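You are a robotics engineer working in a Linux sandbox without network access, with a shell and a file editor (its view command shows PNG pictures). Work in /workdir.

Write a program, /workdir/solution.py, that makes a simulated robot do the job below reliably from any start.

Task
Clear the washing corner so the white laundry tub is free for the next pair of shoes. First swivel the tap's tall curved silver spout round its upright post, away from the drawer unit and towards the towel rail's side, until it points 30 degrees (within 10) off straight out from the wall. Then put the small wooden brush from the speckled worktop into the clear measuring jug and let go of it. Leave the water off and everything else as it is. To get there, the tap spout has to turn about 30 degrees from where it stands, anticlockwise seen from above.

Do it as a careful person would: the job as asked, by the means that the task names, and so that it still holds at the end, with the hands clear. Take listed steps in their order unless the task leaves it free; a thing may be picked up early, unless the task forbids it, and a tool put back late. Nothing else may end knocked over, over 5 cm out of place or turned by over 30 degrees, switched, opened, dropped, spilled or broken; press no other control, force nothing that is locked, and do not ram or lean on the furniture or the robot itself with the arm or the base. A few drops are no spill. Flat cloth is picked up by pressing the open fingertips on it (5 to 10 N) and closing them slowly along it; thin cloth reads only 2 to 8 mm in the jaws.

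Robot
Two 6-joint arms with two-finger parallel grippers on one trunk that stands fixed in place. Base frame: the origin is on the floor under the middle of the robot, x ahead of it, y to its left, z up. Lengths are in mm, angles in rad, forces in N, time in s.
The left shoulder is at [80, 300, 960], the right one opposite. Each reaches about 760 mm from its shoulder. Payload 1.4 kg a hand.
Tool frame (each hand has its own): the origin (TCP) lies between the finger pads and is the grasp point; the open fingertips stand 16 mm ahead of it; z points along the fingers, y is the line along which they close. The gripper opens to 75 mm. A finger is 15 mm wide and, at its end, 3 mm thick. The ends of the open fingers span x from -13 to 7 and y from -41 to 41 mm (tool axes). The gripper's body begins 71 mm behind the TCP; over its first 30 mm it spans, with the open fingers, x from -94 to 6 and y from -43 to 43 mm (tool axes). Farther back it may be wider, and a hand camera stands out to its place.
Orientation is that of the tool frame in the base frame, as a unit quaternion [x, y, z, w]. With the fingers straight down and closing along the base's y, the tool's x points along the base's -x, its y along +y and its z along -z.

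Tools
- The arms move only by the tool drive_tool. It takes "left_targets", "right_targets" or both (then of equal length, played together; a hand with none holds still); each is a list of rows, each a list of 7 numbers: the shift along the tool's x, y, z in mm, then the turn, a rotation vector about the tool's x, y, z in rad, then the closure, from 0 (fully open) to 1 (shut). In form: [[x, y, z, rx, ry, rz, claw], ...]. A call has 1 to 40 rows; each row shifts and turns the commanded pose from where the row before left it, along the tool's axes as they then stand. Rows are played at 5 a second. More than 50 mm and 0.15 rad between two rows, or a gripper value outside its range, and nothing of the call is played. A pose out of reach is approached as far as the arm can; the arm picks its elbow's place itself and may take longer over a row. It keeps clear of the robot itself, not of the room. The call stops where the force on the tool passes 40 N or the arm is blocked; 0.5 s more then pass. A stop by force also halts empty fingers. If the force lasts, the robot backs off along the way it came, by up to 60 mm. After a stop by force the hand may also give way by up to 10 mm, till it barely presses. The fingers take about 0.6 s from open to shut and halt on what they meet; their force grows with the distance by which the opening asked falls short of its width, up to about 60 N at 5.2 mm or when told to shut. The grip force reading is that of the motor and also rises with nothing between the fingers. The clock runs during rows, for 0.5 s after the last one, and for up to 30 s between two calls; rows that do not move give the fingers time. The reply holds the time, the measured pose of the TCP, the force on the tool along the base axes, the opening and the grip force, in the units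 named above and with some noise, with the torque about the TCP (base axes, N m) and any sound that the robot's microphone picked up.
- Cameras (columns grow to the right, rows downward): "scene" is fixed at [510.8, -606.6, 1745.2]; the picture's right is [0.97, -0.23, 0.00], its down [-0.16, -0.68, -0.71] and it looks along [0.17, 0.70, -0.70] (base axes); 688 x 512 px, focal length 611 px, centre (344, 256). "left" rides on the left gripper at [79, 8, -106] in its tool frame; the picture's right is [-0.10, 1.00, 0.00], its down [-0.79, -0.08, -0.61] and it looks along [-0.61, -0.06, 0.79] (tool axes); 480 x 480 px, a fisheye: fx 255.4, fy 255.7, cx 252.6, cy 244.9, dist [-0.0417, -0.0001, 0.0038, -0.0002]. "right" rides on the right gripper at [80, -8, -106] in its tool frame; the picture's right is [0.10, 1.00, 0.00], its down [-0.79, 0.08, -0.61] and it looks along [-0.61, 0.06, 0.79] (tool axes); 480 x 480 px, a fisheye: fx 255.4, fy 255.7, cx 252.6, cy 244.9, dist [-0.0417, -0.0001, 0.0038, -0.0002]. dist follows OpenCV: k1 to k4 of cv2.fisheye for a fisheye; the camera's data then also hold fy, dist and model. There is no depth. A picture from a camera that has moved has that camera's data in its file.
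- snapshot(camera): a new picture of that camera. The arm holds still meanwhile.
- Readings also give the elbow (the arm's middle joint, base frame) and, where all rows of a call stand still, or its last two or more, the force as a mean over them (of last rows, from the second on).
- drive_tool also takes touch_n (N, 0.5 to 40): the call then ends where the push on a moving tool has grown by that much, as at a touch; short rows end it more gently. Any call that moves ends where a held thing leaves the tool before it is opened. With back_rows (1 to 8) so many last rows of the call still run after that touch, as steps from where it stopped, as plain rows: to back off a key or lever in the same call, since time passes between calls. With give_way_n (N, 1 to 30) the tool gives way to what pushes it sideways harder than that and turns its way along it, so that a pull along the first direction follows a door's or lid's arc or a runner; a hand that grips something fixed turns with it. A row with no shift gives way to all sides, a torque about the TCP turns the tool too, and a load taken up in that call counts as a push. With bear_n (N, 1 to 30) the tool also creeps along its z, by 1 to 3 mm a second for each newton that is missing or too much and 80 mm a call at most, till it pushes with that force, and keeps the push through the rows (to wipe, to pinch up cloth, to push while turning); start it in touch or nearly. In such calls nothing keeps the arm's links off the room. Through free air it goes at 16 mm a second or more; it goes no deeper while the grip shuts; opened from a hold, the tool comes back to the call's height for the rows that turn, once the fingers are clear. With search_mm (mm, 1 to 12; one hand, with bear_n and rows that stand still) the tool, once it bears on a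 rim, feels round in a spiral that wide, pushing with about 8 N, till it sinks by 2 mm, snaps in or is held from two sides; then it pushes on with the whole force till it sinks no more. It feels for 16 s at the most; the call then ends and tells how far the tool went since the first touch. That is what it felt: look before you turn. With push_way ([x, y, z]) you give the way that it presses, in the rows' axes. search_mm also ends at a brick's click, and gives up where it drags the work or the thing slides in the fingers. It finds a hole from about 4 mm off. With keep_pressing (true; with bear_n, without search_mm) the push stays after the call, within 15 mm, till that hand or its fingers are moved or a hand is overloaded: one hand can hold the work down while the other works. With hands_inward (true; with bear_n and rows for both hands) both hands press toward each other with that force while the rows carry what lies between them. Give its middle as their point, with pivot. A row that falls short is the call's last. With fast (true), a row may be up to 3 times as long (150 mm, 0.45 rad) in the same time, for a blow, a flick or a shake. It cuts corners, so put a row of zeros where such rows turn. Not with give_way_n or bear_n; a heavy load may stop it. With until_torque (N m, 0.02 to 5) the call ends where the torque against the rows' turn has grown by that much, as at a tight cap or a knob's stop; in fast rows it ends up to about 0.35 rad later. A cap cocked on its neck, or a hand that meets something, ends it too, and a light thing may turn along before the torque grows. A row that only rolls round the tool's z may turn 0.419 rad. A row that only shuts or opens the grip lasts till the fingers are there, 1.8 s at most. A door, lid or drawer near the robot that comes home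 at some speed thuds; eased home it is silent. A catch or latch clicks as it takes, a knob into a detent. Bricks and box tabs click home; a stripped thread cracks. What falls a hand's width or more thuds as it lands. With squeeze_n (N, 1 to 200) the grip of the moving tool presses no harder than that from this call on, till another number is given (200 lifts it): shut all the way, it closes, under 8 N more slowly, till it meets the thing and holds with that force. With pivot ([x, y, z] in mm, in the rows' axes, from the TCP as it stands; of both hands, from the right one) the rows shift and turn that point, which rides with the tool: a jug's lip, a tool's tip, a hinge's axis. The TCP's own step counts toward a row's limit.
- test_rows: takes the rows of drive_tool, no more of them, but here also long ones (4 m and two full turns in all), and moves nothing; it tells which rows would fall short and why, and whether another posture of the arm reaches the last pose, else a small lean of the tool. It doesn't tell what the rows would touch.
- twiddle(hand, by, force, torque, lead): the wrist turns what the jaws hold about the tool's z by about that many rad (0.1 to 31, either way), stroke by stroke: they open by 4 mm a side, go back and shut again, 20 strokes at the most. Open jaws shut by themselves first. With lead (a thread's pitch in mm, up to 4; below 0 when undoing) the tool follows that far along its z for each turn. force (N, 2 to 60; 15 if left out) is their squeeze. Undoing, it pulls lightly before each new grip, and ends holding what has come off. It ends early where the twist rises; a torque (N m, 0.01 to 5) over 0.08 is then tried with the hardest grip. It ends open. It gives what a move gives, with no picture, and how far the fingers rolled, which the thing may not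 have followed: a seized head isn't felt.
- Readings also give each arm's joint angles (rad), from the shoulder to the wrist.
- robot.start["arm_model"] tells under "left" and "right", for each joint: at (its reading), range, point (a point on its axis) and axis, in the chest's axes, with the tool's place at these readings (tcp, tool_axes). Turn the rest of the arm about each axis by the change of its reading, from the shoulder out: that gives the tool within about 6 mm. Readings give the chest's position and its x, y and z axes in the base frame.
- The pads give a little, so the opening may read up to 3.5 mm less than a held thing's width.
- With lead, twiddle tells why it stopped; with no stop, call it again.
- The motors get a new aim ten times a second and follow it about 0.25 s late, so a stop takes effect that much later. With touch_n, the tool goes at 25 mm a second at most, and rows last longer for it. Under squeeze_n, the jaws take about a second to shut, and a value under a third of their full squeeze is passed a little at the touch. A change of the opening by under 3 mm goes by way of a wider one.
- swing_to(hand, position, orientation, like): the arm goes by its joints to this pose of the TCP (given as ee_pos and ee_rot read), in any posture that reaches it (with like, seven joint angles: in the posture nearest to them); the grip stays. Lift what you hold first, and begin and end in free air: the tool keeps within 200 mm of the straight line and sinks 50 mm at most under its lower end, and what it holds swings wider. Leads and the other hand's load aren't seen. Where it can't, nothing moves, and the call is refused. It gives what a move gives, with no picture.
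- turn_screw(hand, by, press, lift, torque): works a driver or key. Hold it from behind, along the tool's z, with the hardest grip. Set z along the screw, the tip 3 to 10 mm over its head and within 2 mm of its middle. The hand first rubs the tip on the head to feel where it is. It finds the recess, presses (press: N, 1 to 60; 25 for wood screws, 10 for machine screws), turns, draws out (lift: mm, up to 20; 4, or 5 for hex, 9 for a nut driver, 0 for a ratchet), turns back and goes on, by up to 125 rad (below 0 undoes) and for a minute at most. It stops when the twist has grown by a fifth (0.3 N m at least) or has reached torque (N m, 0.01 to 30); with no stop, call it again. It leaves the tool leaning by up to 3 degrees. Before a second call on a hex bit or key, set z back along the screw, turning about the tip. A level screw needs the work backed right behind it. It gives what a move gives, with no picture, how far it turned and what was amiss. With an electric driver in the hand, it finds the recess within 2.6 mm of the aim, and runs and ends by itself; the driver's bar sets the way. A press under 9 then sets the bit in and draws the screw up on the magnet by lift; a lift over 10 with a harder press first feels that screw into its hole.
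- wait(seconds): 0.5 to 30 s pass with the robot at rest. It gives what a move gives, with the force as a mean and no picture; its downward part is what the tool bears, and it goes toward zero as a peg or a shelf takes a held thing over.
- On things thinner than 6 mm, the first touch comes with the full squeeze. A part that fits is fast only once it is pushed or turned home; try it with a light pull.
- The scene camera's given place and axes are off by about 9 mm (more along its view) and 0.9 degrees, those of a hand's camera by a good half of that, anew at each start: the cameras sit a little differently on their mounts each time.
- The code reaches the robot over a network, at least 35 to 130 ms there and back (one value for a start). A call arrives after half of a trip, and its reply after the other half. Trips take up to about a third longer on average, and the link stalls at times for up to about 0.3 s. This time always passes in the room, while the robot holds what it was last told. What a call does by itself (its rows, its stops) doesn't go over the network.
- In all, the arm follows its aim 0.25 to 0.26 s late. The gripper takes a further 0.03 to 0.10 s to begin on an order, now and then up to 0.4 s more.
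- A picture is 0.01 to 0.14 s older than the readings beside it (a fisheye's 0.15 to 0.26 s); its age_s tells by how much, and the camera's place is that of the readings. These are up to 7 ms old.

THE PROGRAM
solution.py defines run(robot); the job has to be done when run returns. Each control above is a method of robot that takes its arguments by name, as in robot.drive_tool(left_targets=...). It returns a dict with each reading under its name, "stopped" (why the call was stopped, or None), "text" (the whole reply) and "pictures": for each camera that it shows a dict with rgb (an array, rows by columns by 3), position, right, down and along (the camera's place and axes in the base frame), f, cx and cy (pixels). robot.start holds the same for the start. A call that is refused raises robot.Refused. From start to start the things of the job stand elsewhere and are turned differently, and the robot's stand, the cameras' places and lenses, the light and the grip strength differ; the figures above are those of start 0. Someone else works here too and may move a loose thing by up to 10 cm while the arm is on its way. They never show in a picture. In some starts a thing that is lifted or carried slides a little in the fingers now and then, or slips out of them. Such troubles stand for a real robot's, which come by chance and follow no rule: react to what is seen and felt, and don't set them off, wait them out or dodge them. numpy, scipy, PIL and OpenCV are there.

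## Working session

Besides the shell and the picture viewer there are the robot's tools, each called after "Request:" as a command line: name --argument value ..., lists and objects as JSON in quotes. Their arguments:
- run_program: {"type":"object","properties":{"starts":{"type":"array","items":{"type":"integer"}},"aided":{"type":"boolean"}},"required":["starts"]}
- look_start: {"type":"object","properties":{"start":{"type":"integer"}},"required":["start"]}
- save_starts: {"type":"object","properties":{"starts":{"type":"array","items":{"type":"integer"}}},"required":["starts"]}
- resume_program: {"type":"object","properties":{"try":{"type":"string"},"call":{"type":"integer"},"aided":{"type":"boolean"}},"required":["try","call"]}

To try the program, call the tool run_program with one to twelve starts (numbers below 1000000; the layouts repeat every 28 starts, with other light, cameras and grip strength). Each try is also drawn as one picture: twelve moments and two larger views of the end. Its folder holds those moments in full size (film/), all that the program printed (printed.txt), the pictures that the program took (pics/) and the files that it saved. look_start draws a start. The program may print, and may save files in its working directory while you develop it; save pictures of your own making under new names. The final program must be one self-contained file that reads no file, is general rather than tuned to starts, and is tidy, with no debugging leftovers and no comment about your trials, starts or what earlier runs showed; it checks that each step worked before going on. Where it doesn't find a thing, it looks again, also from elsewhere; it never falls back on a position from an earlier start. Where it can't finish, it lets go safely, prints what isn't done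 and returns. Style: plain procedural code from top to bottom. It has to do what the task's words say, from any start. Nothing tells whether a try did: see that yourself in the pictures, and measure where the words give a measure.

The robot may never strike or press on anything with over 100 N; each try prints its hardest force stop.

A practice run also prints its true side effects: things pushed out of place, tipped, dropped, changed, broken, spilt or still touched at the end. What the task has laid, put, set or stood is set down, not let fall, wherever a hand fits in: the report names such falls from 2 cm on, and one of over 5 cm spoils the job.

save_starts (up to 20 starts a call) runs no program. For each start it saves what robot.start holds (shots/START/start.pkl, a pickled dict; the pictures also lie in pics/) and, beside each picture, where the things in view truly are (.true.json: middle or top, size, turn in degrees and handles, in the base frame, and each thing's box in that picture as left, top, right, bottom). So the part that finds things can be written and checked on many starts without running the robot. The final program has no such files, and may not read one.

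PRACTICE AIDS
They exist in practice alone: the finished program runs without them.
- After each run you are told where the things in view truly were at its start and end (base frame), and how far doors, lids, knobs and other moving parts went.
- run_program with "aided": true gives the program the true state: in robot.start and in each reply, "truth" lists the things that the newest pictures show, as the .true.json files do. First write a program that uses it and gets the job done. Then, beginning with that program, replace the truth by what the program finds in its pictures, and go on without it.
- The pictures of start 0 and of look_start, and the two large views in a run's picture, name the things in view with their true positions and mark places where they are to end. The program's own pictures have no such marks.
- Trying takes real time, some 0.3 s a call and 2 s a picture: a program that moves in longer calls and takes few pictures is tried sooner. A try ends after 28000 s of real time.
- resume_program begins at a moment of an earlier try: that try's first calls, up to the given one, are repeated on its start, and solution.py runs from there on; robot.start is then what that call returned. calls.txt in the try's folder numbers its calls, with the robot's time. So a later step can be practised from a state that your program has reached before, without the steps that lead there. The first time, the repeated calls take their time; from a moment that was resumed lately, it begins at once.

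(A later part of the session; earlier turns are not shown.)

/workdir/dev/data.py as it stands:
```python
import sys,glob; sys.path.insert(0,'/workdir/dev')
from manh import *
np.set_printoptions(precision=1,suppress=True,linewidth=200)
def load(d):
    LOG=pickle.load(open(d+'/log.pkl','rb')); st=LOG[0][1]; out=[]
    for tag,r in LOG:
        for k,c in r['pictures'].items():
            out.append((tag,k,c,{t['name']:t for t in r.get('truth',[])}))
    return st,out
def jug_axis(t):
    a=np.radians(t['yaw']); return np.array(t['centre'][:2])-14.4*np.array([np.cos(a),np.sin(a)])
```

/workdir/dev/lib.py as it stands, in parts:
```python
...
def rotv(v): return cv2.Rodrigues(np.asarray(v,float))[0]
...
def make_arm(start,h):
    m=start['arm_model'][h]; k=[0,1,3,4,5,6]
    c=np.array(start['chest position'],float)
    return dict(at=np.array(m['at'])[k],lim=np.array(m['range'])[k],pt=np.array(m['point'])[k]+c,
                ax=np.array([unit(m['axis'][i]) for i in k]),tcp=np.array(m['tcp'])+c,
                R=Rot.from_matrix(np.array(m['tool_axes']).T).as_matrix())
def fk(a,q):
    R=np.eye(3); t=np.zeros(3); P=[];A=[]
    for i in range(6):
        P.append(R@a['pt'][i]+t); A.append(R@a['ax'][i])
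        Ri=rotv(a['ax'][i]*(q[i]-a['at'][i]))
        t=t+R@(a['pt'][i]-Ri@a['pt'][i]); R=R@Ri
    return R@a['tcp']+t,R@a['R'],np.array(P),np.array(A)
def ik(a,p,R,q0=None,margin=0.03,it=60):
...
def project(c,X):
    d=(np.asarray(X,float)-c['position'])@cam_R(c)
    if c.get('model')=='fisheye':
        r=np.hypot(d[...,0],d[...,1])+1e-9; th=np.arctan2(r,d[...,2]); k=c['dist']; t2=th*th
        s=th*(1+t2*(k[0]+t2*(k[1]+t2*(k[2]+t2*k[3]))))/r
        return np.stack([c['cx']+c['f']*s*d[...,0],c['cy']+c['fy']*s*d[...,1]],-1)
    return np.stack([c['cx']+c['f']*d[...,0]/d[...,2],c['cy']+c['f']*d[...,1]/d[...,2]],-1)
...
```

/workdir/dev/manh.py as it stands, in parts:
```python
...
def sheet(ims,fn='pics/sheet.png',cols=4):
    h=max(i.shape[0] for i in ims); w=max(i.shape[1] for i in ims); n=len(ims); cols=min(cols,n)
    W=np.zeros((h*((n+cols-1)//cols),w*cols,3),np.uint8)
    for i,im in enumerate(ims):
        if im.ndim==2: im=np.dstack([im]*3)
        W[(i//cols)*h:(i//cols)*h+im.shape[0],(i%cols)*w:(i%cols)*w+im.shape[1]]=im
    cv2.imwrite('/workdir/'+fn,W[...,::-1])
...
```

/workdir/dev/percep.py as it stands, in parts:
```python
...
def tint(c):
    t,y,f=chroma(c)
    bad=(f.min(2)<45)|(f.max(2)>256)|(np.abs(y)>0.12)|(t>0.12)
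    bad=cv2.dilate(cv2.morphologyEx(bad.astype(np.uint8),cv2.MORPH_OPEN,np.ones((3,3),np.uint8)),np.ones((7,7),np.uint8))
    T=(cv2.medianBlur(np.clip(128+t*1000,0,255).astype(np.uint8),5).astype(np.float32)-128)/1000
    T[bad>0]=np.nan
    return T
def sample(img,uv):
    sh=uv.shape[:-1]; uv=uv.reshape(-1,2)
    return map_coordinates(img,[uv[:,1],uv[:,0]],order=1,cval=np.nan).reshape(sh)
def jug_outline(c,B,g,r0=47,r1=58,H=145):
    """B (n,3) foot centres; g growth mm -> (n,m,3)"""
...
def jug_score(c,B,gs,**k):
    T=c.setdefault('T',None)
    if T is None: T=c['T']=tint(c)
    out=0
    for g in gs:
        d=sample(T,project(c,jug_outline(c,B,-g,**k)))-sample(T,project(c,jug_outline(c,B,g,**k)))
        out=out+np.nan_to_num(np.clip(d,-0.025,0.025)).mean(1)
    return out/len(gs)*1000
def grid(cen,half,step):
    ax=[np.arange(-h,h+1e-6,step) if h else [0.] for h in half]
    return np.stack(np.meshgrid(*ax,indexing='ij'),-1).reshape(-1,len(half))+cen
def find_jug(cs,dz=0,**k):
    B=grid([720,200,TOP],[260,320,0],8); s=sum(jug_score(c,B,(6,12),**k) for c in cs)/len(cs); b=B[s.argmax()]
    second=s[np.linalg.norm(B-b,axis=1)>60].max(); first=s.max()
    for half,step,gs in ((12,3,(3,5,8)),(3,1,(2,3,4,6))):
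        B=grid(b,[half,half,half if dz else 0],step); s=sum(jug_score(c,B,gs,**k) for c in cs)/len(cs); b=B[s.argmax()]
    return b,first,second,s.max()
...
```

```bash
cd /workdir; cat > dev/tapf.py <<'E'
from percep import *
import time
def shine(c):
    g=cv2.GaussianBlur(c['rgb'].astype(np.float32).mean(2),(0,0),0.8)
    wall=cv2.medianBlur(np.clip(g,0,255).astype(np.uint8),41).astype(np.float32)+20
    e=np.hypot(cv2.Sobel(g,-1,1,0),cv2.Sobel(g,-1,0,1))/8/wall
    e=np.clip((e-0.008)/0.03,0,1)
    dark=cv2.morphologyEx((g<0.4*np.percentile(g,70)).astype(np.uint8),cv2.MORPH_OPEN,np.ones((9,9),np.uint8))
    e[(cv2.dilate(dark,np.ones((9,9),np.uint8))|c['mask'])>0]=np.nan
    return e
def spout_line(R=95,zc=1125,zn=1072,z0=960):
    a=np.linspace(0,np.pi,16)
    rz=[(0,z) for z in np.linspace(z0,zc,10)[:-1]]+[(R-R*np.cos(t),zc+R*np.sin(t)) for t in a]+[(2*R,z) for z in np.linspace(zc,zn+3,6)[1:]]
    return np.array(rz)-[0,950]
def spout_score(c,X,g,line,rad=11.5):
    E=c.get('E')
    if E is None: E=c['E']=shine(c)
    u=np.stack([-np.cos(X[:,3]),-np.sin(X[:,3]),0*X[:,3]],1)
    P=X[:,None,:3]+line[None,:,:1]*u[:,None]+line[None,:,1:]*[0,0,1]
    T=np.gradient(P,axis=1); N=np.cross(T,P-c['position']); N/=np.linalg.norm(N,axis=2,keepdims=True)+1e-9
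    s=0
    for k in (-1,1):
        d=sample(E,project(c,P+k*N*(rad-g*0.4)))-sample(E,project(c,P+k*N*(rad+g)))
        s=s+np.nan_to_num(d).mean(1)
    T=P[:,-1]-[0,0,3]
    d=sample(E,project(c,T+[0,0,g*0.4]))-sample(E,project(c,T-[0,0,g+10]))
    return s/2+0.05*np.nan_to_num(d)
def find_spout(cs,line,x0=None):
    if x0 is None:
        ax=np.meshgrid(np.arange(850,1120,20.),np.arange(-520,-80,10.),[950.],np.radians(np.arange(-30,61,10.)),indexing='ij')
        X=np.stack(ax,-1).reshape(-1,4); s=sum(spout_score(c,X,14,line) for c in cs); x=X[s.argmax()]
    else: x=x0
    for step,g in ((8,10),(4,7),(2,5),(1,4)):
        for _ in range(6):
            X=x+grid([0,0,0,0],[2,2,2,2],1)*step*[1,1,1,1/190]; s=sum(spout_score(c,X,g,line) for c in cs)
            if np.allclose(X[s.argmax()],x): break
            x=X[s.argmax()]
    return x,s.max()/len(cs)
def nozzle(x): return x[:2]-190*np.array([np.cos(x[3]),np.sin(x[3])])
if __name__=='__main__':
    D=pickle.load(open('dev/D.pkl','rb')); line=spout_line(); ims=[]
    for s,P in D.items():
        V={tag:(c,T) for tag,k,c,T in P if k=='right'}
        for tags in (['T1'],['T1','T2','T3'],['T2','T3'],['Tout','T2b','T3b']):
            t0=time.time(); x,sc=find_spout([V[g][0] for g in tags],line); t=V[tags[0]][1]['tap spout']; xt=np.r_[t['pivot'],np.radians(t['now'])]
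            print(s,tags,(x-xt)*[1,1,1,57.3],nozzle(x)-nozzle(xt),'%.2f %.1fs'%(sc,time.time()-t0))
        print('  w',*[np.degrees(V[g][0]['w']@V[g][0]['tool'][1]) for g in ('start','T1','T2','T3','Tout','T2b','T3b')])
        ims+=[(np.nan_to_num(V[g][0]['E'],nan=0.3)*255).astype(np.uint8) for g in ('T1','T2')]
    sheet(ims[:8])
E
rm -f pics/sheet.png; python3 dev/tapf.py
```

```text
35 ['T1'] [ 23.  -1. -13.  -3.] [23.3  9. ] 0.54 0.2s
35 ['T1', 'T2', 'T3'] [ -3.    0.  -11.   -2.1] [-2.9  7. ] 0.52 0.4s
35 ['T2', 'T3'] [  1.    2.  -10.   -0.6] [1. 4.] 0.65 0.3s
35 ['Tout', 'T2b', 'T3b'] [ -3.    2.  -13.    0.1] [-2.8  1.7] 0.49 0.5s
  w [-2.2 -0.2  0.9] [-1.7  0.6  0.9] [-1.1  0.9  0.1] [-1.4 -0.3  1.1] [-1.6  0.1  0.5] [-1.4  0.3  0.8] [-1.  -0.4  1. ]
2 ['T1'] [46.   3.  -3.   0.9] [46.  0.] 0.43 0.2s
2 ['T1', 'T2', 'T3'] [-6.   5.  -1.   1.8] [-5.9 -1. ] 0.57 0.4s
2 ['T2', 'T3'] [ 0.   6.  -3.   0.6] [0. 4.] 0.62 0.3s
2 ['Tout', 'T2b', 'T3b'] [-3.   5.  -3.   0.3] [-2.5  4.1] 0.61 0.4s
  w [-1.   0.1 -2.8] [-1.3  0.5 -2.6] [-0.5  0.  -4.1] [-1.1 -0.3 -1.1] [-0.5  0.7 -2.3] [-0.7  0.2 -4.2] [-0.5 -0.2 -1.3]
10 ['T1'] [98.  13.  -3.  -3.3] [98.3 24. ] 0.44 0.2s
10 ['T1', 'T2', 'T3'] [ 10.   2. -10.   0.] [10.  2.] 0.56 0.4s
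10 ['T2', 'T3'] [ 12.    0.  -11.   -0.3] [12.  1.] 0.69 0.3s
10 ['Tout', 'T2b', 'T3b'] [  3.    2.  -13.   -0.3] [2.5 2.9] 0.69 0.4s
  w [-2.  -1.6 -0.9] [-1.9 -1.5 -0.4] [-1.6 -0.8 -0.3] [-0.1 -1.1 -0.3] [-0.7 -2.1 -0.1] [-1.5 -1.2 -0.1] [-0.8 -1.3 -0.5]
18 ['T1'] [ 0.  0. -6.  0.] [0. 0.] 0.63 0.2s
18 ['T1', 'T2', 'T3'] [-3.   1.  -5.   0.6] [-3. -1.] 0.56 0.4s
18 ['T2', 'T3'] [-3.   1.  -6.   0.9] [-3. -2.] 0.54 0.3s
18 ['Tout', 'T2b', 'T3b'] [-4.   2.  -8.   0.5] [-3.2  0.6] 0.55 0.4s
  w [ 0.7 -0.4 -3.7] [ 1.1 -0.1 -3. ] [ 0.8  0.5 -4. ] [ 1.3 -0.4 -1.8] [ 1.5  0.3 -2.5] [ 1.3  0.2 -3.6] [ 0.8  0.  -1.8]
13 ['T1'] [-17.   -4.  -13.   -0.6] [-17.  -2.] 0.65 0.2s
13 ['T1', 'T2', 'T3'] [ 3.  -2.   4.  -0.3] [ 3. -1.] 0.44 0.4s
13 ['T2', 'T3'] [-2.   0.   1.  -0.9] [-2.  3.] 0.53 0.3s
13 ['Tout', 'T2b', 'T3b'] [-4.   1.   3.   1.1] [-2.3 -2.2] 0.52 0.4s
  w [ 2.3  2.8 -0.3] [1.8 3.6 0.2] [ 1.8  2.9 -2. ] [1.2 2.7 2.6] [ 2.1 -2.6  1. ] [ 1.5  2.5 -1.9] [1.4 2.9 3. ]
19 ['T1'] [16.   3.  -1.   0.9] [16.  0.] 0.45 0.2s
19 ['T1', 'T2', 'T3'] [ 3.  -1.   1.  -0.3] [ 3. -0.] 0.46 0.4s
19 ['T2', 'T3'] [ 2.  -2.   1.  -0.9] [2. 1.] 0.48 0.3s
19 ['Tout', 'T2b', 'T3b'] [-2.   4.   1.   1.7] [ 0.7 -0.9] 0.45 0.4s
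  w [0.1 2.1 0. ] [0.2 2.2 1.2] [ 0.5  2.2 -1.3] [0.9 2.1 3.2] [ 1.4 -0.   1.4] [-0.1  2.1 -1.4] [0.6 2.2 3. ]
```

```bash
cd /workdir
cat > dev/t3.py <<'E'
from percep import *
D=pickle.load(open('dev/D.pkl','rb')); ims=[]
for s in (18,10,13):
    for tag,k,c,T in D[s]:
        if tag in('L1','J1'):
            J=np.r_[jug_axis(T['measuring jug']),940]; u=project(c,J).astype(int)
            t=np.nan_to_num(tint(c),nan=-1); ti=np.clip(80+t*3000,0,255).astype(np.uint8)
            for im in (c['rgb'],ti):
                ims.append(cv2.resize(cv2.getRectSubPix(im,(240,240),(float(u[0]),float(u[1]))),(480,480),interpolation=cv2.INTER_CUBIC))
sheet(ims)
st=pickle.load(open('shots/0/start.pkl','rb')); print(st['arm_model']['left'])
E
rm -f pics/sheet.png; python3 dev/t3.py
```

```text
{'at': [0.00401, 0.4653, 0.0, 1.62874, 1.04406, 1.5783, -0.00506], 'range': [[-2.58309, 3.01942], [-1.53589, 2.05949], [0.0, 0.0], [0.03491, 3.05433], [-1.53589, 1.53589], [0.03491, 3.10669], [-2.05949, 2.05949]], 'point': [[60.0, 300.0, -40.9], [80.0, 299.9, 0.0], [80.0, 299.9, 0.0], [198.5, 299.4, 235.9], [440.7, 298.5, 165.5], [480.4, 298.3, 91.6], [441.1, 298.7, 56.2]], 'axis': [[0.0, 0.0, -1.0], [0.004, 1.0, 0.0], [0.0, 0.0, 0.0], [0.004, 1.0, 0.0], [0.004, 1.0, 0.0], [1.0, -0.004, 0.0035], [-0.0035, -0.0074, 1.0]], 'slides': [False, False, False, False, False, False, False], 'tcp': [397.5, 300.1, -75.0], 'tool_axes': [[-1.0, 0.0091, -0.0035], [0.0091, 0.9999, 0.0075], [0.0035, 0.0074, -1.0]]}
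```

View /workdir/pics/sheet.png

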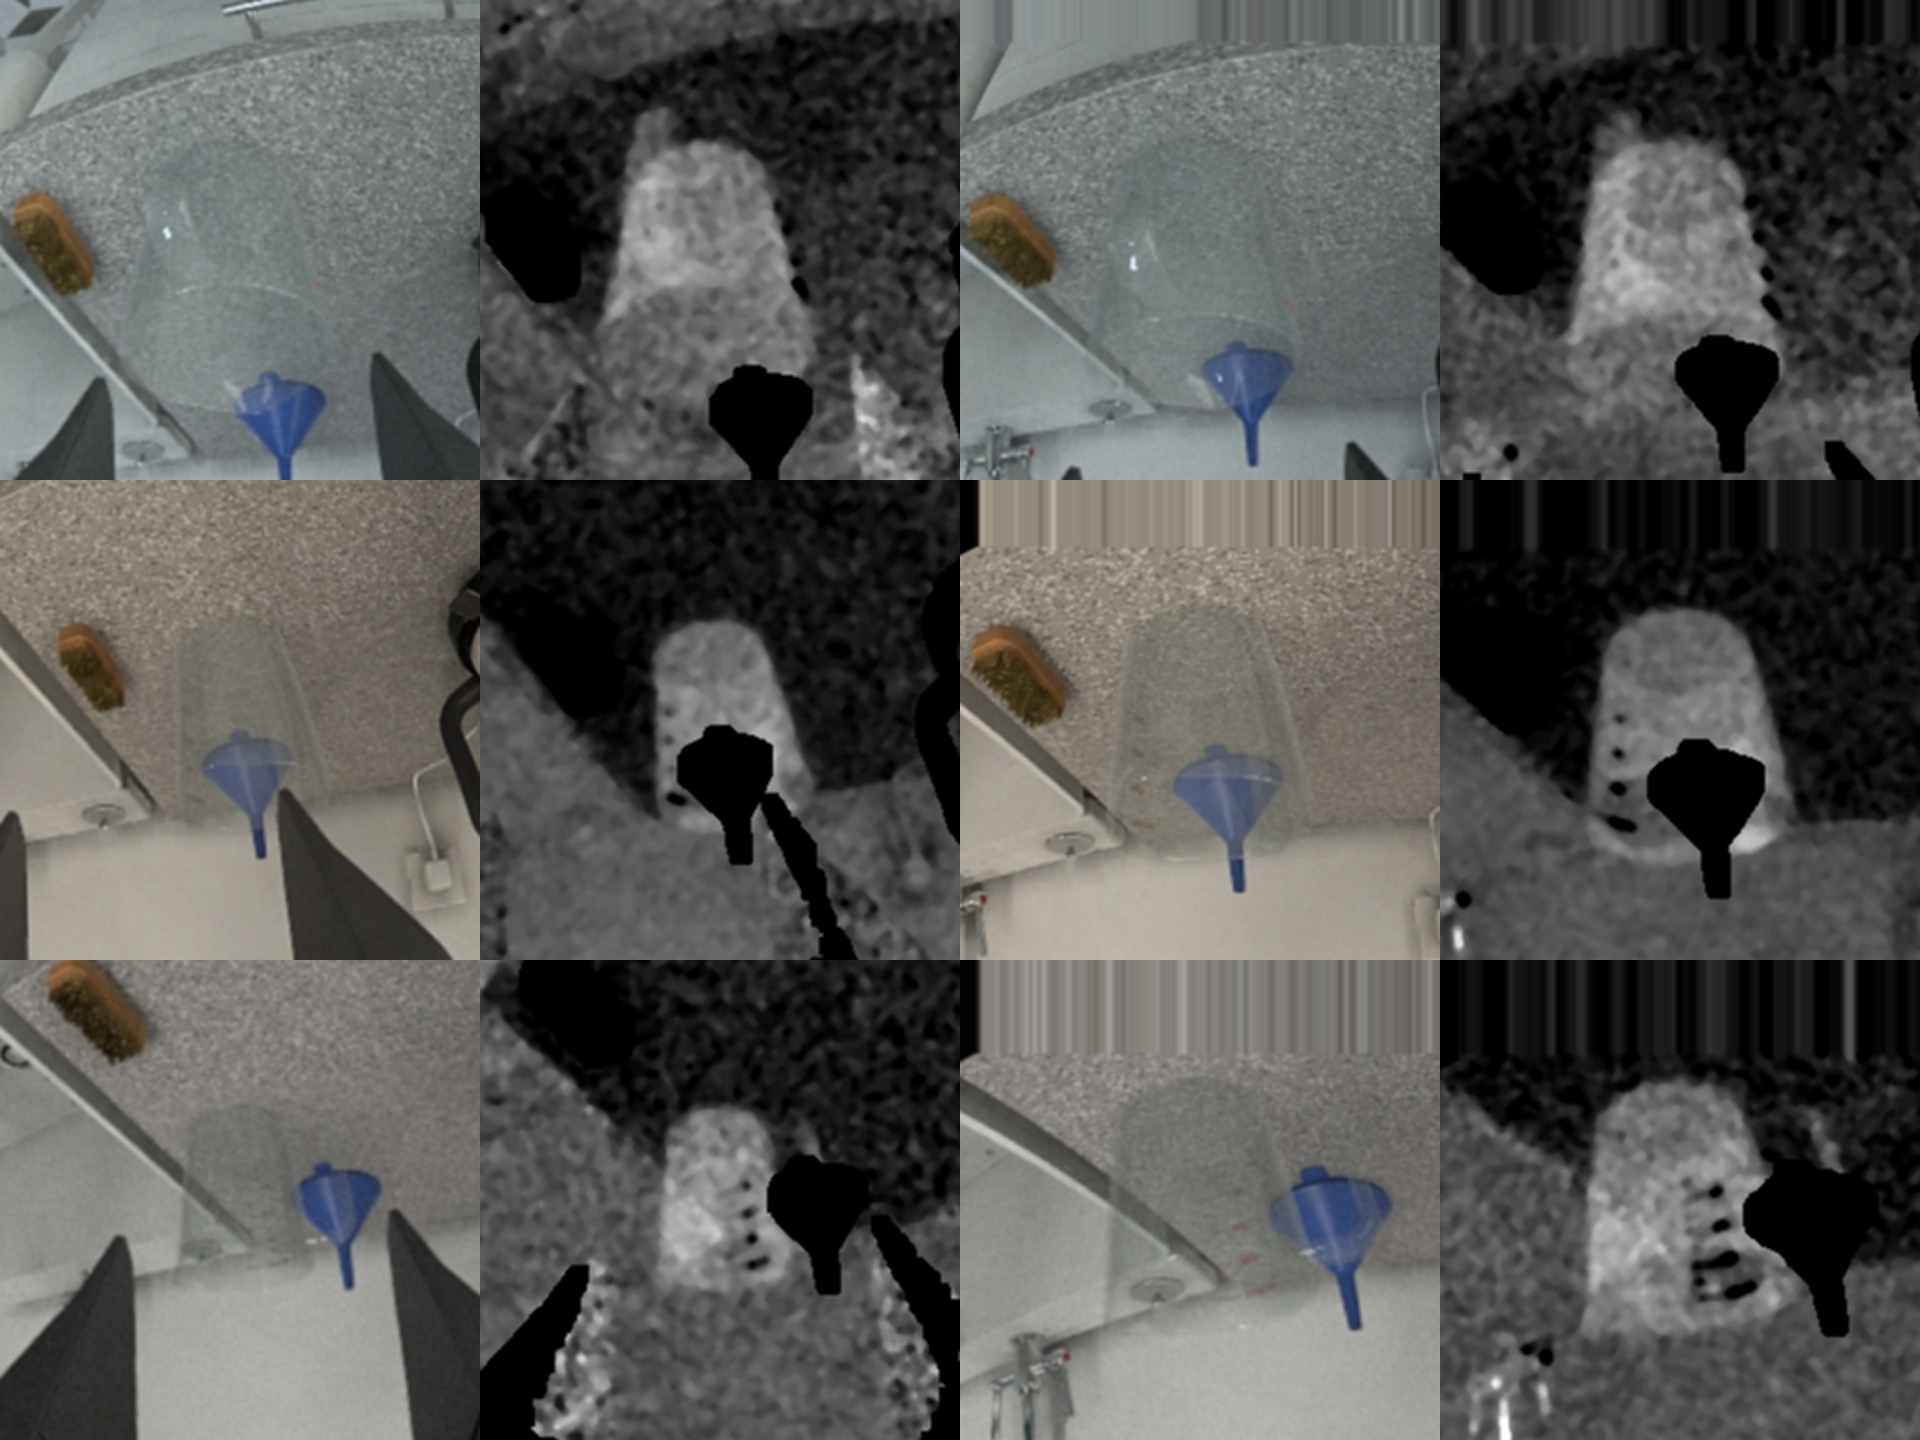

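```bash
cd /workdir; cat > dev/t4.py <<'E'
from percep import *
D=pickle.load(open('dev/D.pkl','rb'))
def hscore(cs,b,A,rz,off=16):
    u=np.stack([np.cos(A),np.sin(A),0*A],1); P=b+rz[None,:,:1]*u[:,None]+rz[None,:,1:]*[0,0,1]; s=0
    for c in cs:
        T=c['T'] if c.get('T') is not None else tint(c); c['T']=T
        N=np.cross([0,0,1],P-c['position']); N/=np.linalg.norm(N,axis=2,keepdims=True)
        m=sample(T,project(c,P)); l=sample(T,project(c,P+off*N)); r=sample(T,project(c,P-off*N))
        s=s+np.nan_to_num(np.clip(m-np.maximum(l,r),-0.02,0.02)).mean(1)
    return s*1000
A=np.radians(np.arange(0,360,4.))
M=0
for s,P in D.items():
    V={tag:(c,T) for tag,k,c,T in P if k=='left'}; cs=[V[g][0] for g in ('L1','L2','L3','J1')]
    b,*_=find_jug(cs,dz=1,r0=48.5,r1=59.5); yaw=V['L1'][1]['measuring jug']['yaw']
    rz=np.array([[93,z] for z in np.linspace(40,120,9)],float)
    sc=hscore(cs,b,A,rz); k=sc.argmax(); far=np.abs((A-A[k]+np.pi)%(2*np.pi)-np.pi)>0.5
    print(s,yaw%360,np.degrees(A[k]),'%.1f %.1f'%(sc[k],sc[far].max()))
    M=M+np.array([[hscore(cs,b,np.radians([yaw]),np.array([[r,z]],float))[0] for r in range(65,115,5)] for z in range(150,0,-10)])
print(M.round())
E
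python3 dev/t4.py
```

```text
35 54.0 52.0 14.3 -1.1
2 22.0 24.000000000000004 16.2 -2.8
10 18.0 16.0 9.2 -2.3
18 179.0 176.0 32.4 -1.1
13 92.0 96.00000000000001 27.4 1.8
19 353.0 0.0 3.3 0.5
[[ -60.  -22.  -22.  -60.  -45.  -25.  -34.  -51.  -79.  -64.]
 [ -80.  -74.  -78.  -62.  -52. -101.  -88.  -63.  -59.  -63.]
 [ -71.  -70.  -38.  -12.    1.   12.    4.  -22.  -50.  -98.]
 [ -32.  -40.   -9.  -12.    1.   12.   32.   21.  -17.  -75.]
 [ -62.  -62.   -8.  -37.  -21.   49.   63.   58.   11.  -56.]
 [ -47.  -26.  -12.   -7.   21.   32.   48.   60.    8.  -61.]
 [ -61.  -52.  -34.    7.   22.   36.   43.   16.  -33.  -44.]
 [ -68.  -32.    2.    3.   44.   46.   58.   32.  -10.  -50.]
 [ -47.  -75.  -38.  -24.   15.   62.   89.   53.   11.  -38.]
 [-115.  -66.  -98.  -71.   -3.   81.  107.   63.   -8.  -84.]
 [-151. -128. -160.  -67.   28.  114.  118.   50.  -57.  -94.]
 [-165. -190. -198. -131.   53.  193.  167.   46. -105. -118.]
 [-212. -204. -188.  -85.   29.  117.  104.    4.  -66.  -92.]
 [-227. -180. -124.  -85.  -61.  -81. -105.  -73.  -56.  -50.]
 [-236. -161. -140.  -78.  -69.  -93. -130. -118.  -87.  -79.]]
```

```bash
cd /workdir
cat > dev/t5.py <<'E'
from percep import *
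D=pickle.load(open('dev/D.pkl','rb')); ims=[]
K=dict(r0=48.5,r1=59.5)
for s,P in D.items():
    V={tag:(c,T) for tag,k,c,T in P if k=='left'}
    b1,*_=find_jug([V['J1'][0]],dz=1,**K); c=V['J2'][0]
    B=grid(b1,[100,100,0],4); sc=jug_score(c,B,(3,6),**K); b=B[sc.argmax()]
    print(s,b1-[*jug_axis(V['J1'][1]['measuring jug']),870],b-b1,'%.1f %.1f'%(sc.max(),sc[np.linalg.norm(B-b,axis=1)>25].max()),[ (tag,T['measuring jug']['centre'][:2]) for tag,k,c_,T in P if 'measuring jug' in T and s==2 and tag in('J1','J2','L5','L6')])
    im=np.dstack([np.clip(80+np.nan_to_num(c['T'],nan=-1)*3000,0,255).astype(np.uint8)]*3)
    for u in project(c,jug_outline(c,b1[None],0,**K))[0]: cv2.circle(im,tuple(u.astype(int)),2,(255,0,0),-1)
    ims.append(im[:300])
sheet(ims,cols=3)
E
rm -f pics/sheet.png; python3 dev/t5.py
```

```text
35 [ 3.5 -1.4 -6. ] [4. 0. 0.] 3.8 3.1 []
2 [ 4.4 -5.6 -3. ] [76.  0.  0.] 4.7 3.6 [('J1', [602.0, 188.0]), ('J2', [602.0, 188.0]), ('L5', [656.0, 165.0]), ('L6', [656.0, 165.0])]
10 [ 6.7 -0.6 -1. ] [ 4. -4.  0.] 6.3 4.2 []
18 [ 1.6 -7.7 15. ] [ 0. -4.  0.] 8.9 5.0 []
13 [ 4.5 -2.6 -6. ] [12. -8.  0.] 4.0 3.1 []
19 [-4.7 -5.8 -6. ] [4. 8. 0.] 5.9 4.5 []
```

View /workdir/pics/sheet.png

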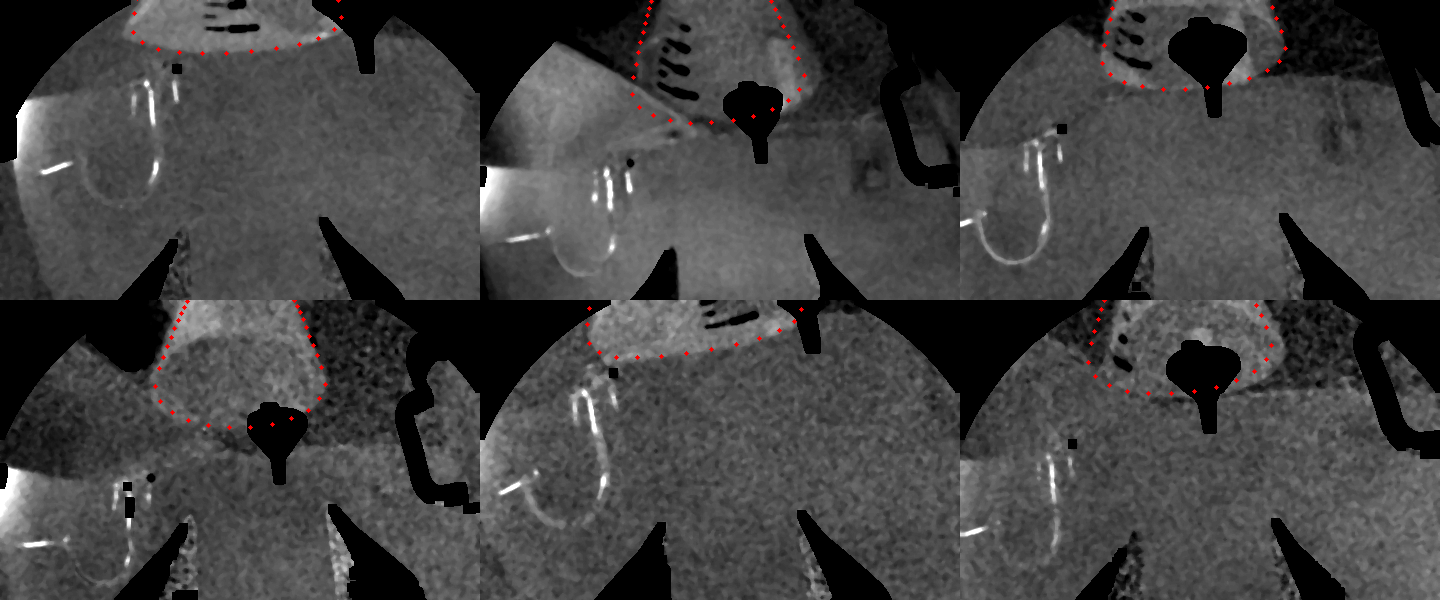

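```bash
cd /workdir
cat > dev/t6.py <<'E'
from percep import *
D=pickle.load(open('dev/D.pkl','rb'))
for s,P in D.items():
    W={tag:np.degrees(c['w']@c['tool'][1]) for tag,k,c,T in P if k=='left'}
    m=np.median([W[g] for g in('start','L1','L2','L3')],0)
    print(s,m,*[x for g in W for x in (g,W[g]-m)])
E
python3 dev/t6.py; cat runs/007_start35/calls.txt | head -5; python3 - <<'E'
import pickle
L=pickle.load(open('/workdir/runs/007_start35/log.pkl','rb'))
print(L[1][1]['text']); print({k:v for k,v in L[3][1]['pictures']['right'].items() if k!='rgb'})
E
```

```text
35 [-0.6 -1.9 -2.3] start [ 0.  -0.4 -0.2] L1 [-0.   0.   0.2] L2 [ 0.5 -0.  -0.7] L3 [-1.3  1.1  0.9] J1 [0.1 0.2 0.6] J2 [-0.5  0.7  0.2] L5 [-1.4  2.5 -0.4] L6 [2.3 1.1 0.4]
2 [ 0.  -0.5 -0.2] start [-0.2 -0.1 -0.2] L1 [ 1.5 -0.2 -0.2] L2 [-0.   1.4  1.2] L3 [0.  0.1 0.2] J1 [ 1.2 -0.2 -0.3] J2 [0.2 1.3 2.2] L5 [-0.7  0.8  0. ] L6 [ 1.   1.9 -0.1]
10 [-0.1 -0.9 -0.4] start [-0.1 -0.1  0. ] L1 [-0.7  0.1  0.1] L2 [ 0.1  0.4 -0.1] L3 [ 0.1 -0.3 -0. ] J1 [-0.8 -0.7  0.7] J2 [-0.2  0.4 -0.3] L5 [-1.6  1.4 -0.7] L6 [0.6 0.4 0.2]
18 [ 0.6  4.2 -2.7] start [-0.2  1.   0.4] L1 [ 0.2  0.1 -0.4] L2 [-2.9 -0.1  2.2] L3 [ 2.4 -0.3 -2.1] J1 [-1.   1.3 -0.4] J2 [-0.1  1.4 -0.8] L5 [ 4.7 -4.2  0.1] L6 [-5.3 -0.9 -0.3]
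13 [ 0.1 -0.8  1.8] start [ 0.1 -0.5 -0.2] L1 [-0.1 -0.   0.2] L2 [ 0.1  1.  -0.2] L3 [-1.4  0.   0.4] J1 [0.4 0.2 0.5] J2 [-1.   0.5  0.4] L5 [-2.3  0.6 -0.3] L6 [ 0.3 -0.8  0.8]
19 [-0.5 -1.   0.2] start [0.4 0.1 0.3] L1 [ 0.2 -0.1 -0.3] L2 [-0.2 -0.3 -0.2] L3 [-1.2  0.4  0.2] J1 [2.1 1.7 0.1] J2 [-0.   0.4  0.1] L5 [-0.7  1.4 -0.7] L6 [ 1.   0.6 -0.1]
1 1.6 s drive_tool
2 3.5 s drive_tool
3 3.6 s snapshot
4 5.0 s drive_tool
5 5.0 s snapshot
time_s: 1.6
left_ee_pos: [396.5, 301.1, 885.2]
left_ee_rot: [-0.001, 1.0, -0.003, -0.001]
left_wrist_force: [1.0, 0.4, -0.4]
left_ft_torque: [-0.02, 0.04, 0.04]
left_opening: 75.0
left_grip_force: 0.0
left_joint angles: [-0.007, 0.466, 0.0, 1.628, 1.049, 1.564, -0.005]
left_elbow: [199.1, 300.9, 1196.0]
right_ee_pos: [389.8, -300.4, 1024.4]
right_ee_rot: [0.001, 0.995, 0.001, 0.099]
right_wrist_force: [-3.6, -0.3, -4.2]
right_ft_torque: [0.0, -0.1, -0.04]
right_opening: 75.0
right_grip_force: 0.1
right_joint angles: [-0.002, 0.225, 0.0, 1.381, 1.339, 1.569, 0.0]
right_elbow: [139.0, -300.1, 1217.0]
right joints allow a turn about the tool's z of: [2.094, -2.094]
chest position: [0.1, -0.1, 959.9]
chest axes: [[1.0, 0.0, 0.0], [0.0, 1.0, 0.0], [0.0, 0.0, 1.0]]
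{'position': array([ 465.6, -308.9, 1067.4]), 'right': array([-0.0447,  0.9951, -0.088 ]), 'down': array([-0.1363,  0.0812,  0.9873]), 'along': array([0.9897, 0.056 , 0.132 ]), 'f': 255.4, 'cx': 252.6, 'cy': 244.9, 'fy': 255.7, 'dist': array([-0.0417, -0.0001,  0.0038, -0.0002]), 'model': 'fisheye', 'age_s': 0.215}
```

```bash
cd /workdir; cat > dev/t7.py <<'E'
from percep import *
D=pickle.load(open('dev/D.pkl','rb'))
for s,P in D.items():
    st=pickle.load(open(f'runs/007_start{s}/log.pkl','rb'))[0][1]
    for h in ('left',):
        a=make_arm(st,h); A=[];b=[];tags=[];JP=[]
        for tag,k,c,T in P:
            if k!=h: continue
            p,Rt=c['tool']; R=rotv(-c['w'])@Rt; q,e=ik(a,p,R,margin=-0.05); pp,_,PP,AX=fk(a,q)
            A.append(np.c_[AX.T,R]); b.append(np.degrees(c['w'])); tags.append(tag); JP.append(np.cross(AX,pp-PP).T/57.3)
        A=np.array(A); b=np.array(b)
        sd=np.array([0.7,0.7,0.7,2.5,2.5,2.5,0.4,0.4,0.4]); M=A.reshape(-1,9)/0.5
        x=np.linalg.solve(M.T@M+np.diag(1/sd**2),M.T@b.ravel()/0.5)
        print(s,h,x,'res',*[v for t,r in zip(tags,b-A@x) for v in (t,r)])
        print('    pos',*[v for t,j in zip(tags,JP) if t in('L1','J1','L5','L6') for v in (t,j@x[:6])])
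E
python3 dev/t7.py; python3 dev/brush.py 2>&1 | tail -12
```

```text
35 left [-0.4 -0.1 -0.1 -1.7  0.5  1.9 -0.   0.1 -0. ] res start [ 0.  -0.5  0.2] L1 [-0.1 -0.  -0.1] L2 [ 0.1 -0.3  0.1] L3 [0.3 0.1 0.1] J1 [ 0.1  0.1 -0.5] J2 [0.2 0.6 0.2] L5 [-0.2  0.   0.4] L6 [-0.2 -0.1 -0.3]
    pos L1 [6.8 1.1 4.2] J1 [5.9 1.4 6.9] L5 [6.  3.1 3.4] L6 [8.7 3.9 2.8]
2 left [-0.5 -0.  -0.  -0.4 -0.8 -0.5 -0.   0.4  0. ] res start [ 1.  -0.5  0.4] L1 [-1.2 -0.3 -0. ] L2 [ 1.2  0.5 -0.2] L3 [-0.1  0.1  0.3] J1 [-1.2 -0.4 -0.2] J2 [ 1.7  0.5 -0.8] L5 [ 0.4 -0.3  0.4] L6 [-0.6 -0.2  0.3]
    pos L1 [1.9 0.8 1.1] J1 [1.6 1.  1.7] L5 [2.1 0.6 0.4] L6 [1.6 1.2 1.4]
10 left [-0.2 -0.1 -0.1 -0.8  0.1  0.2 -0.3 -0.  -0. ] res start [-0.1  0.  -0.1] L1 [0.4 0.  0.1] L2 [ 0.2  0.3 -0.3] L3 [-1.1  0.  -0.3] J1 [ 0.7 -0.7 -0. ] J2 [-0.4  0.5 -0. ] L5 [ 0.1 -0.6  0.8] L6 [ 0.2  0.1 -0.1]
    pos L1 [3.3 0.9 2. ] J1 [2.6 1.7 3.1] L5 [3.3 1.2 1.6] L6 [3.6 1.8 1.3]
18 left [-0.1  0.3  0.3  4.3 -0.5  2.7 -0.1  0.4 -0.1] res start [ 0.1 -0.1 -0.5] L1 [-0.8 -0.9 -0. ] L2 [ 0.3 -0.3  0.4] L3 [-0.1  0.1 -0. ] J1 [0.3 0.1 0.7] J2 [-0.5  0.4  0.3] L5 [ 0.5  0.3 -0.3] L6 [-1.   0.3 -0.5]
    pos L1 [-16.7   1.  -10.9] J1 [-13.7   0.1 -16.4] L5 [-19.5   3.4  -9.8] L6 [-15.8  -1.6  -6.4]
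13 left [-0.2 -0.1 -0.1 -0.8 -0.1 -2.2 -0.3 -0.   0.1] res start [-0.3 -0.4  0.3] L1 [-0.3  0.2 -0.2] L2 [-0.1  0.8 -0.2] L3 [ 0.3 -0.1  0.4] J1 [-0.2  0.4 -0.9] J2 [0.4 0.5 0.5] L5 [-0.5 -0.9  0.4] L6 [ 1.5 -0.1 -0.2]
    pos L1 [3.7 2.2 2. ] J1 [3.2 2.9 3.4] L5 [4.9 0.4 1.9] L6 [1.9 1.9 1.1]
19 left [-0.  -0.1 -0.1 -0.7  0.2 -0.1 -0.1  0.1  0. ] res start [-0.2 -0.2 -0.4] L1 [-0.2 -0.3  0.2] L2 [ 0.6 -0.7  0.4] L3 [ 0.7 -0.5  0.6] J1 [-0.8  1.5 -1.6] J2 [0.2 0.1 0.1] L5 [-0.1 -0.2  0.6] L6 [0.1 0.1 0.1]
    pos L1 [2.7 0.  1.7] J1 [2.2 0.3 2.7] L5 [ 3.  -0.   1.5] L6 [2.8 0.6 1. ]
35 L1 [ 13.6 -10.7 -29.1  -2.7] 0.8 L3 [ 21.5 -41.4 -45.6  -1.4] 0.6 L5 [  2.8 -23.2 -35.7  -0.2] 0.7 both [  8.2  -7.1 -19.1  -0.1] 1.4
   jug [-1.5 -1.4 -4. ] [ 8.5  3.6 -7. ] [ 3.5 -1.4 -6. ] [-3.5  1.6 -1. ]
2 L1 [ 18.2 -24.9 -33.1   1.9] 0.9 L3 [ 16.3 -36.9 -30.4   0.8] 0.8 L5 [  6.2 -18.7 -24.3  -0.8] 1.0 both [  9.4 -17.8 -17.9  -0.6] 1.2
   jug [ 5.4 -8.6 -8. ] [ 1.4  8.4 -3. ] [ 4.4 -5.6 -3. ] [-5.6  3.4  5. ]
10 L1 [ 40.6 -15.7 -40.4   0.9] 0.7 L3 [ 37.5 -46.6 -34.7   2. ] 0.6 L5 [ 19.4 -25.8 -29.    0.8] 0.9 both [ 0.7 -1.6  1.  -5.2] 2.0
   jug [ 3.7  1.4 -3. ] [ 8.7  5.4 -3. ] [ 6.7 -0.6 -1. ] [-0.3  0.4  1. ]
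18 L1 [ 22.8 -34.4 -17.1   0.2] 0.6 L3 [ 238.3 -414.7 -310.2  -31.9] 3.1 L5 [-796.  -304.4  155.1 -130.1] 1.7 both [ 35.7 -47.3 -34.8  -0.8] 5.8
   jug [  2.6 -12.7  11. ] [ -3.4 -14.7  15. ] [ 1.6 -7.7 15. ] [  1.6 -12.7  11. ]
13 L1 [ 20.8 -18.2 -42.8   2. ] 1.0 L3 [ 18.3 -40.3 -42.5   0.2] 1.1 L5 [  5.6 -18.5 -28.6   2.5] 1.3 both [  8.5  -8.8 -21.3  -0.4] 1.7
   jug [  8.5  -2.6 -10. ] [9.5 1.4 0. ] [ 4.5 -2.6 -6. ] [-0.5  1.4  0. ]
19 L1 [ 12.9  -4.5 -27.7  -2. ] 0.7 L3 [ 17.1 -18.6 -32.8   0.1] 0.6 L5 [  0.9  -7.6 -22.5   0.2] 1.1 both [  8.2  -4.1 -17.6  -1.4] 1.3
   jug [ 4.3 -1.8 -5. ] [ 5.3  7.2 -2. ] [-4.7 -5.8 -6. ] [0.3 2.2 0. ]
```

```bash
cd /workdir
cat > dev/t8.py <<'E'
from percep import *
D=pickle.load(open('dev/D.pkl','rb')); ims=[]; ims2=[]
X,Y=np.meshgrid(np.arange(350,950,2.5),np.arange(-200,600,2.5),indexing='ij'); G=np.stack([X,Y,870+0*X],-1)
for s,P in D.items():
    E=[]
    for tag,k,c,T in P:
        if tag in('L1','L2','L3'):
            g=np.log(c['rgb'].astype(np.float32).mean(2)+10)
            r=np.nan_to_num(sample(cv2.GaussianBlur(g,(0,0),0.6),project(c,G))).astype(np.float32)
            b=np.abs(cv2.GaussianBlur(r,(0,0),0.7)-cv2.medianBlur(r,5))
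            e=cv2.medianBlur(np.clip(b*8000,0,255).astype(np.uint8),9); e[r<np.percentile(g,70)-1]=0; E.append(e)
            if tag=='L1': ims2.append(np.clip(np.exp(r),0,255).astype(np.uint8))
    ims.append(np.max(E,0))
sheet(ims2+ims,cols=6)
E
rm -f pics/sheet.png; python3 dev/t8.py
```

```text
(no output)
```

View /workdir/pics/sheet.png

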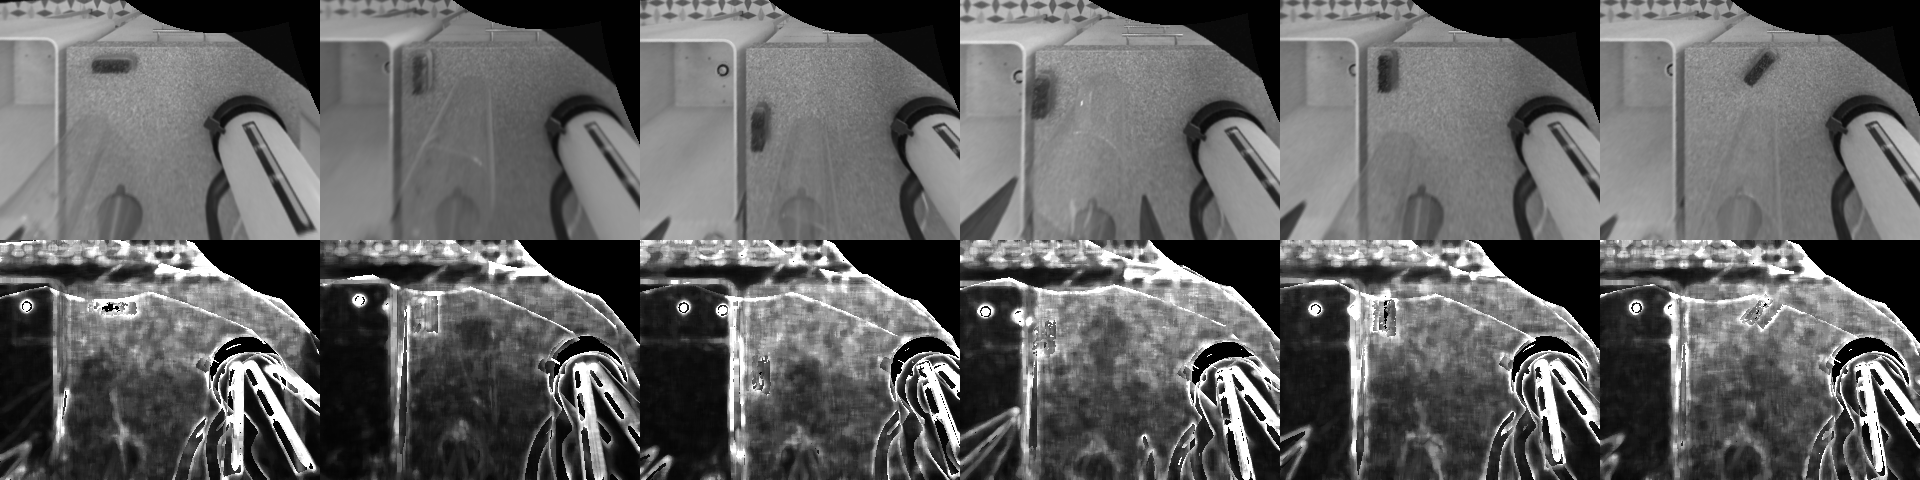

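```bash
cd /workdir; cat > dev/t8.py <<'E'
from percep import *
D=pickle.load(open('dev/D.pkl','rb')); ims=[]; ims2=[]; ims3=[]
xs,ys=np.arange(400,900,2.),np.arange(-200,560,2.)
X,Y=np.meshgrid(xs,ys,indexing='ij'); G=np.stack([X,Y,870+0*X],-1)
for s,P in D.items():
    o=[]
    for tag,k,c,T in P:
        if tag in('L1',):
            g=np.log(c['rgb'].astype(np.float32).mean(2)+10)
            r=np.nan_to_num(sample(g,project(c,G))).astype(np.float32); r=cv2.GaussianBlur(r,(0,0),0.8)
            b=np.abs(cv2.Sobel(r,-1,1,1,ksize=3))
            e=cv2.medianBlur(np.clip(b*3000,0,255).astype(np.uint8),9)
            J=jug_axis(T['measuring jug']); B=np.array(T['suede brush']['centre'][:2]); mid=(J+B)/2
            near=np.hypot(X-mid[0],Y-mid[1])<70; ref=np.median(e[near]); lum=np.median(r[near])
            m=(e>0.5*ref)&(cv2.medianBlur(r,5)>lum-0.45)
            m=cv2.morphologyEx(cv2.morphologyEx(m.astype(np.uint8),cv2.MORPH_CLOSE,np.ones((3,3),np.uint8)),cv2.MORPH_OPEN,np.ones((11,11),np.uint8))
            fx=m[:,np.abs(ys-mid[1]-60)<100].mean(1); front=xs[np.argmax(fx>0.5)]
            fy=m[(xs>front)&(xs<front+200)].mean(0); side=ys[np.argmax(fy>0.4)]
            print(s,ref,front,side,T['kettle']['centre'][1]-438+10)
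            ims.append(e); ims2.append(m*255); ims3.append(np.clip(np.exp(r),0,255).astype(np.uint8))
sheet(ims3[:5]+ims[:5]+ims2[:5],cols=5)
E
rm -f pics/sheet.png; python3 dev/t8.py
```

```text
35 80.0 452.0 -48.0 -40.0
2 60.0 452.0 2.0 10.0
10 69.0 454.0 44.0 60.0
18 75.0 460.0 -44.0 10.0
13 65.0 450.0 -24.0 10.0
19 102.0 456.0 4.0 10.0
```

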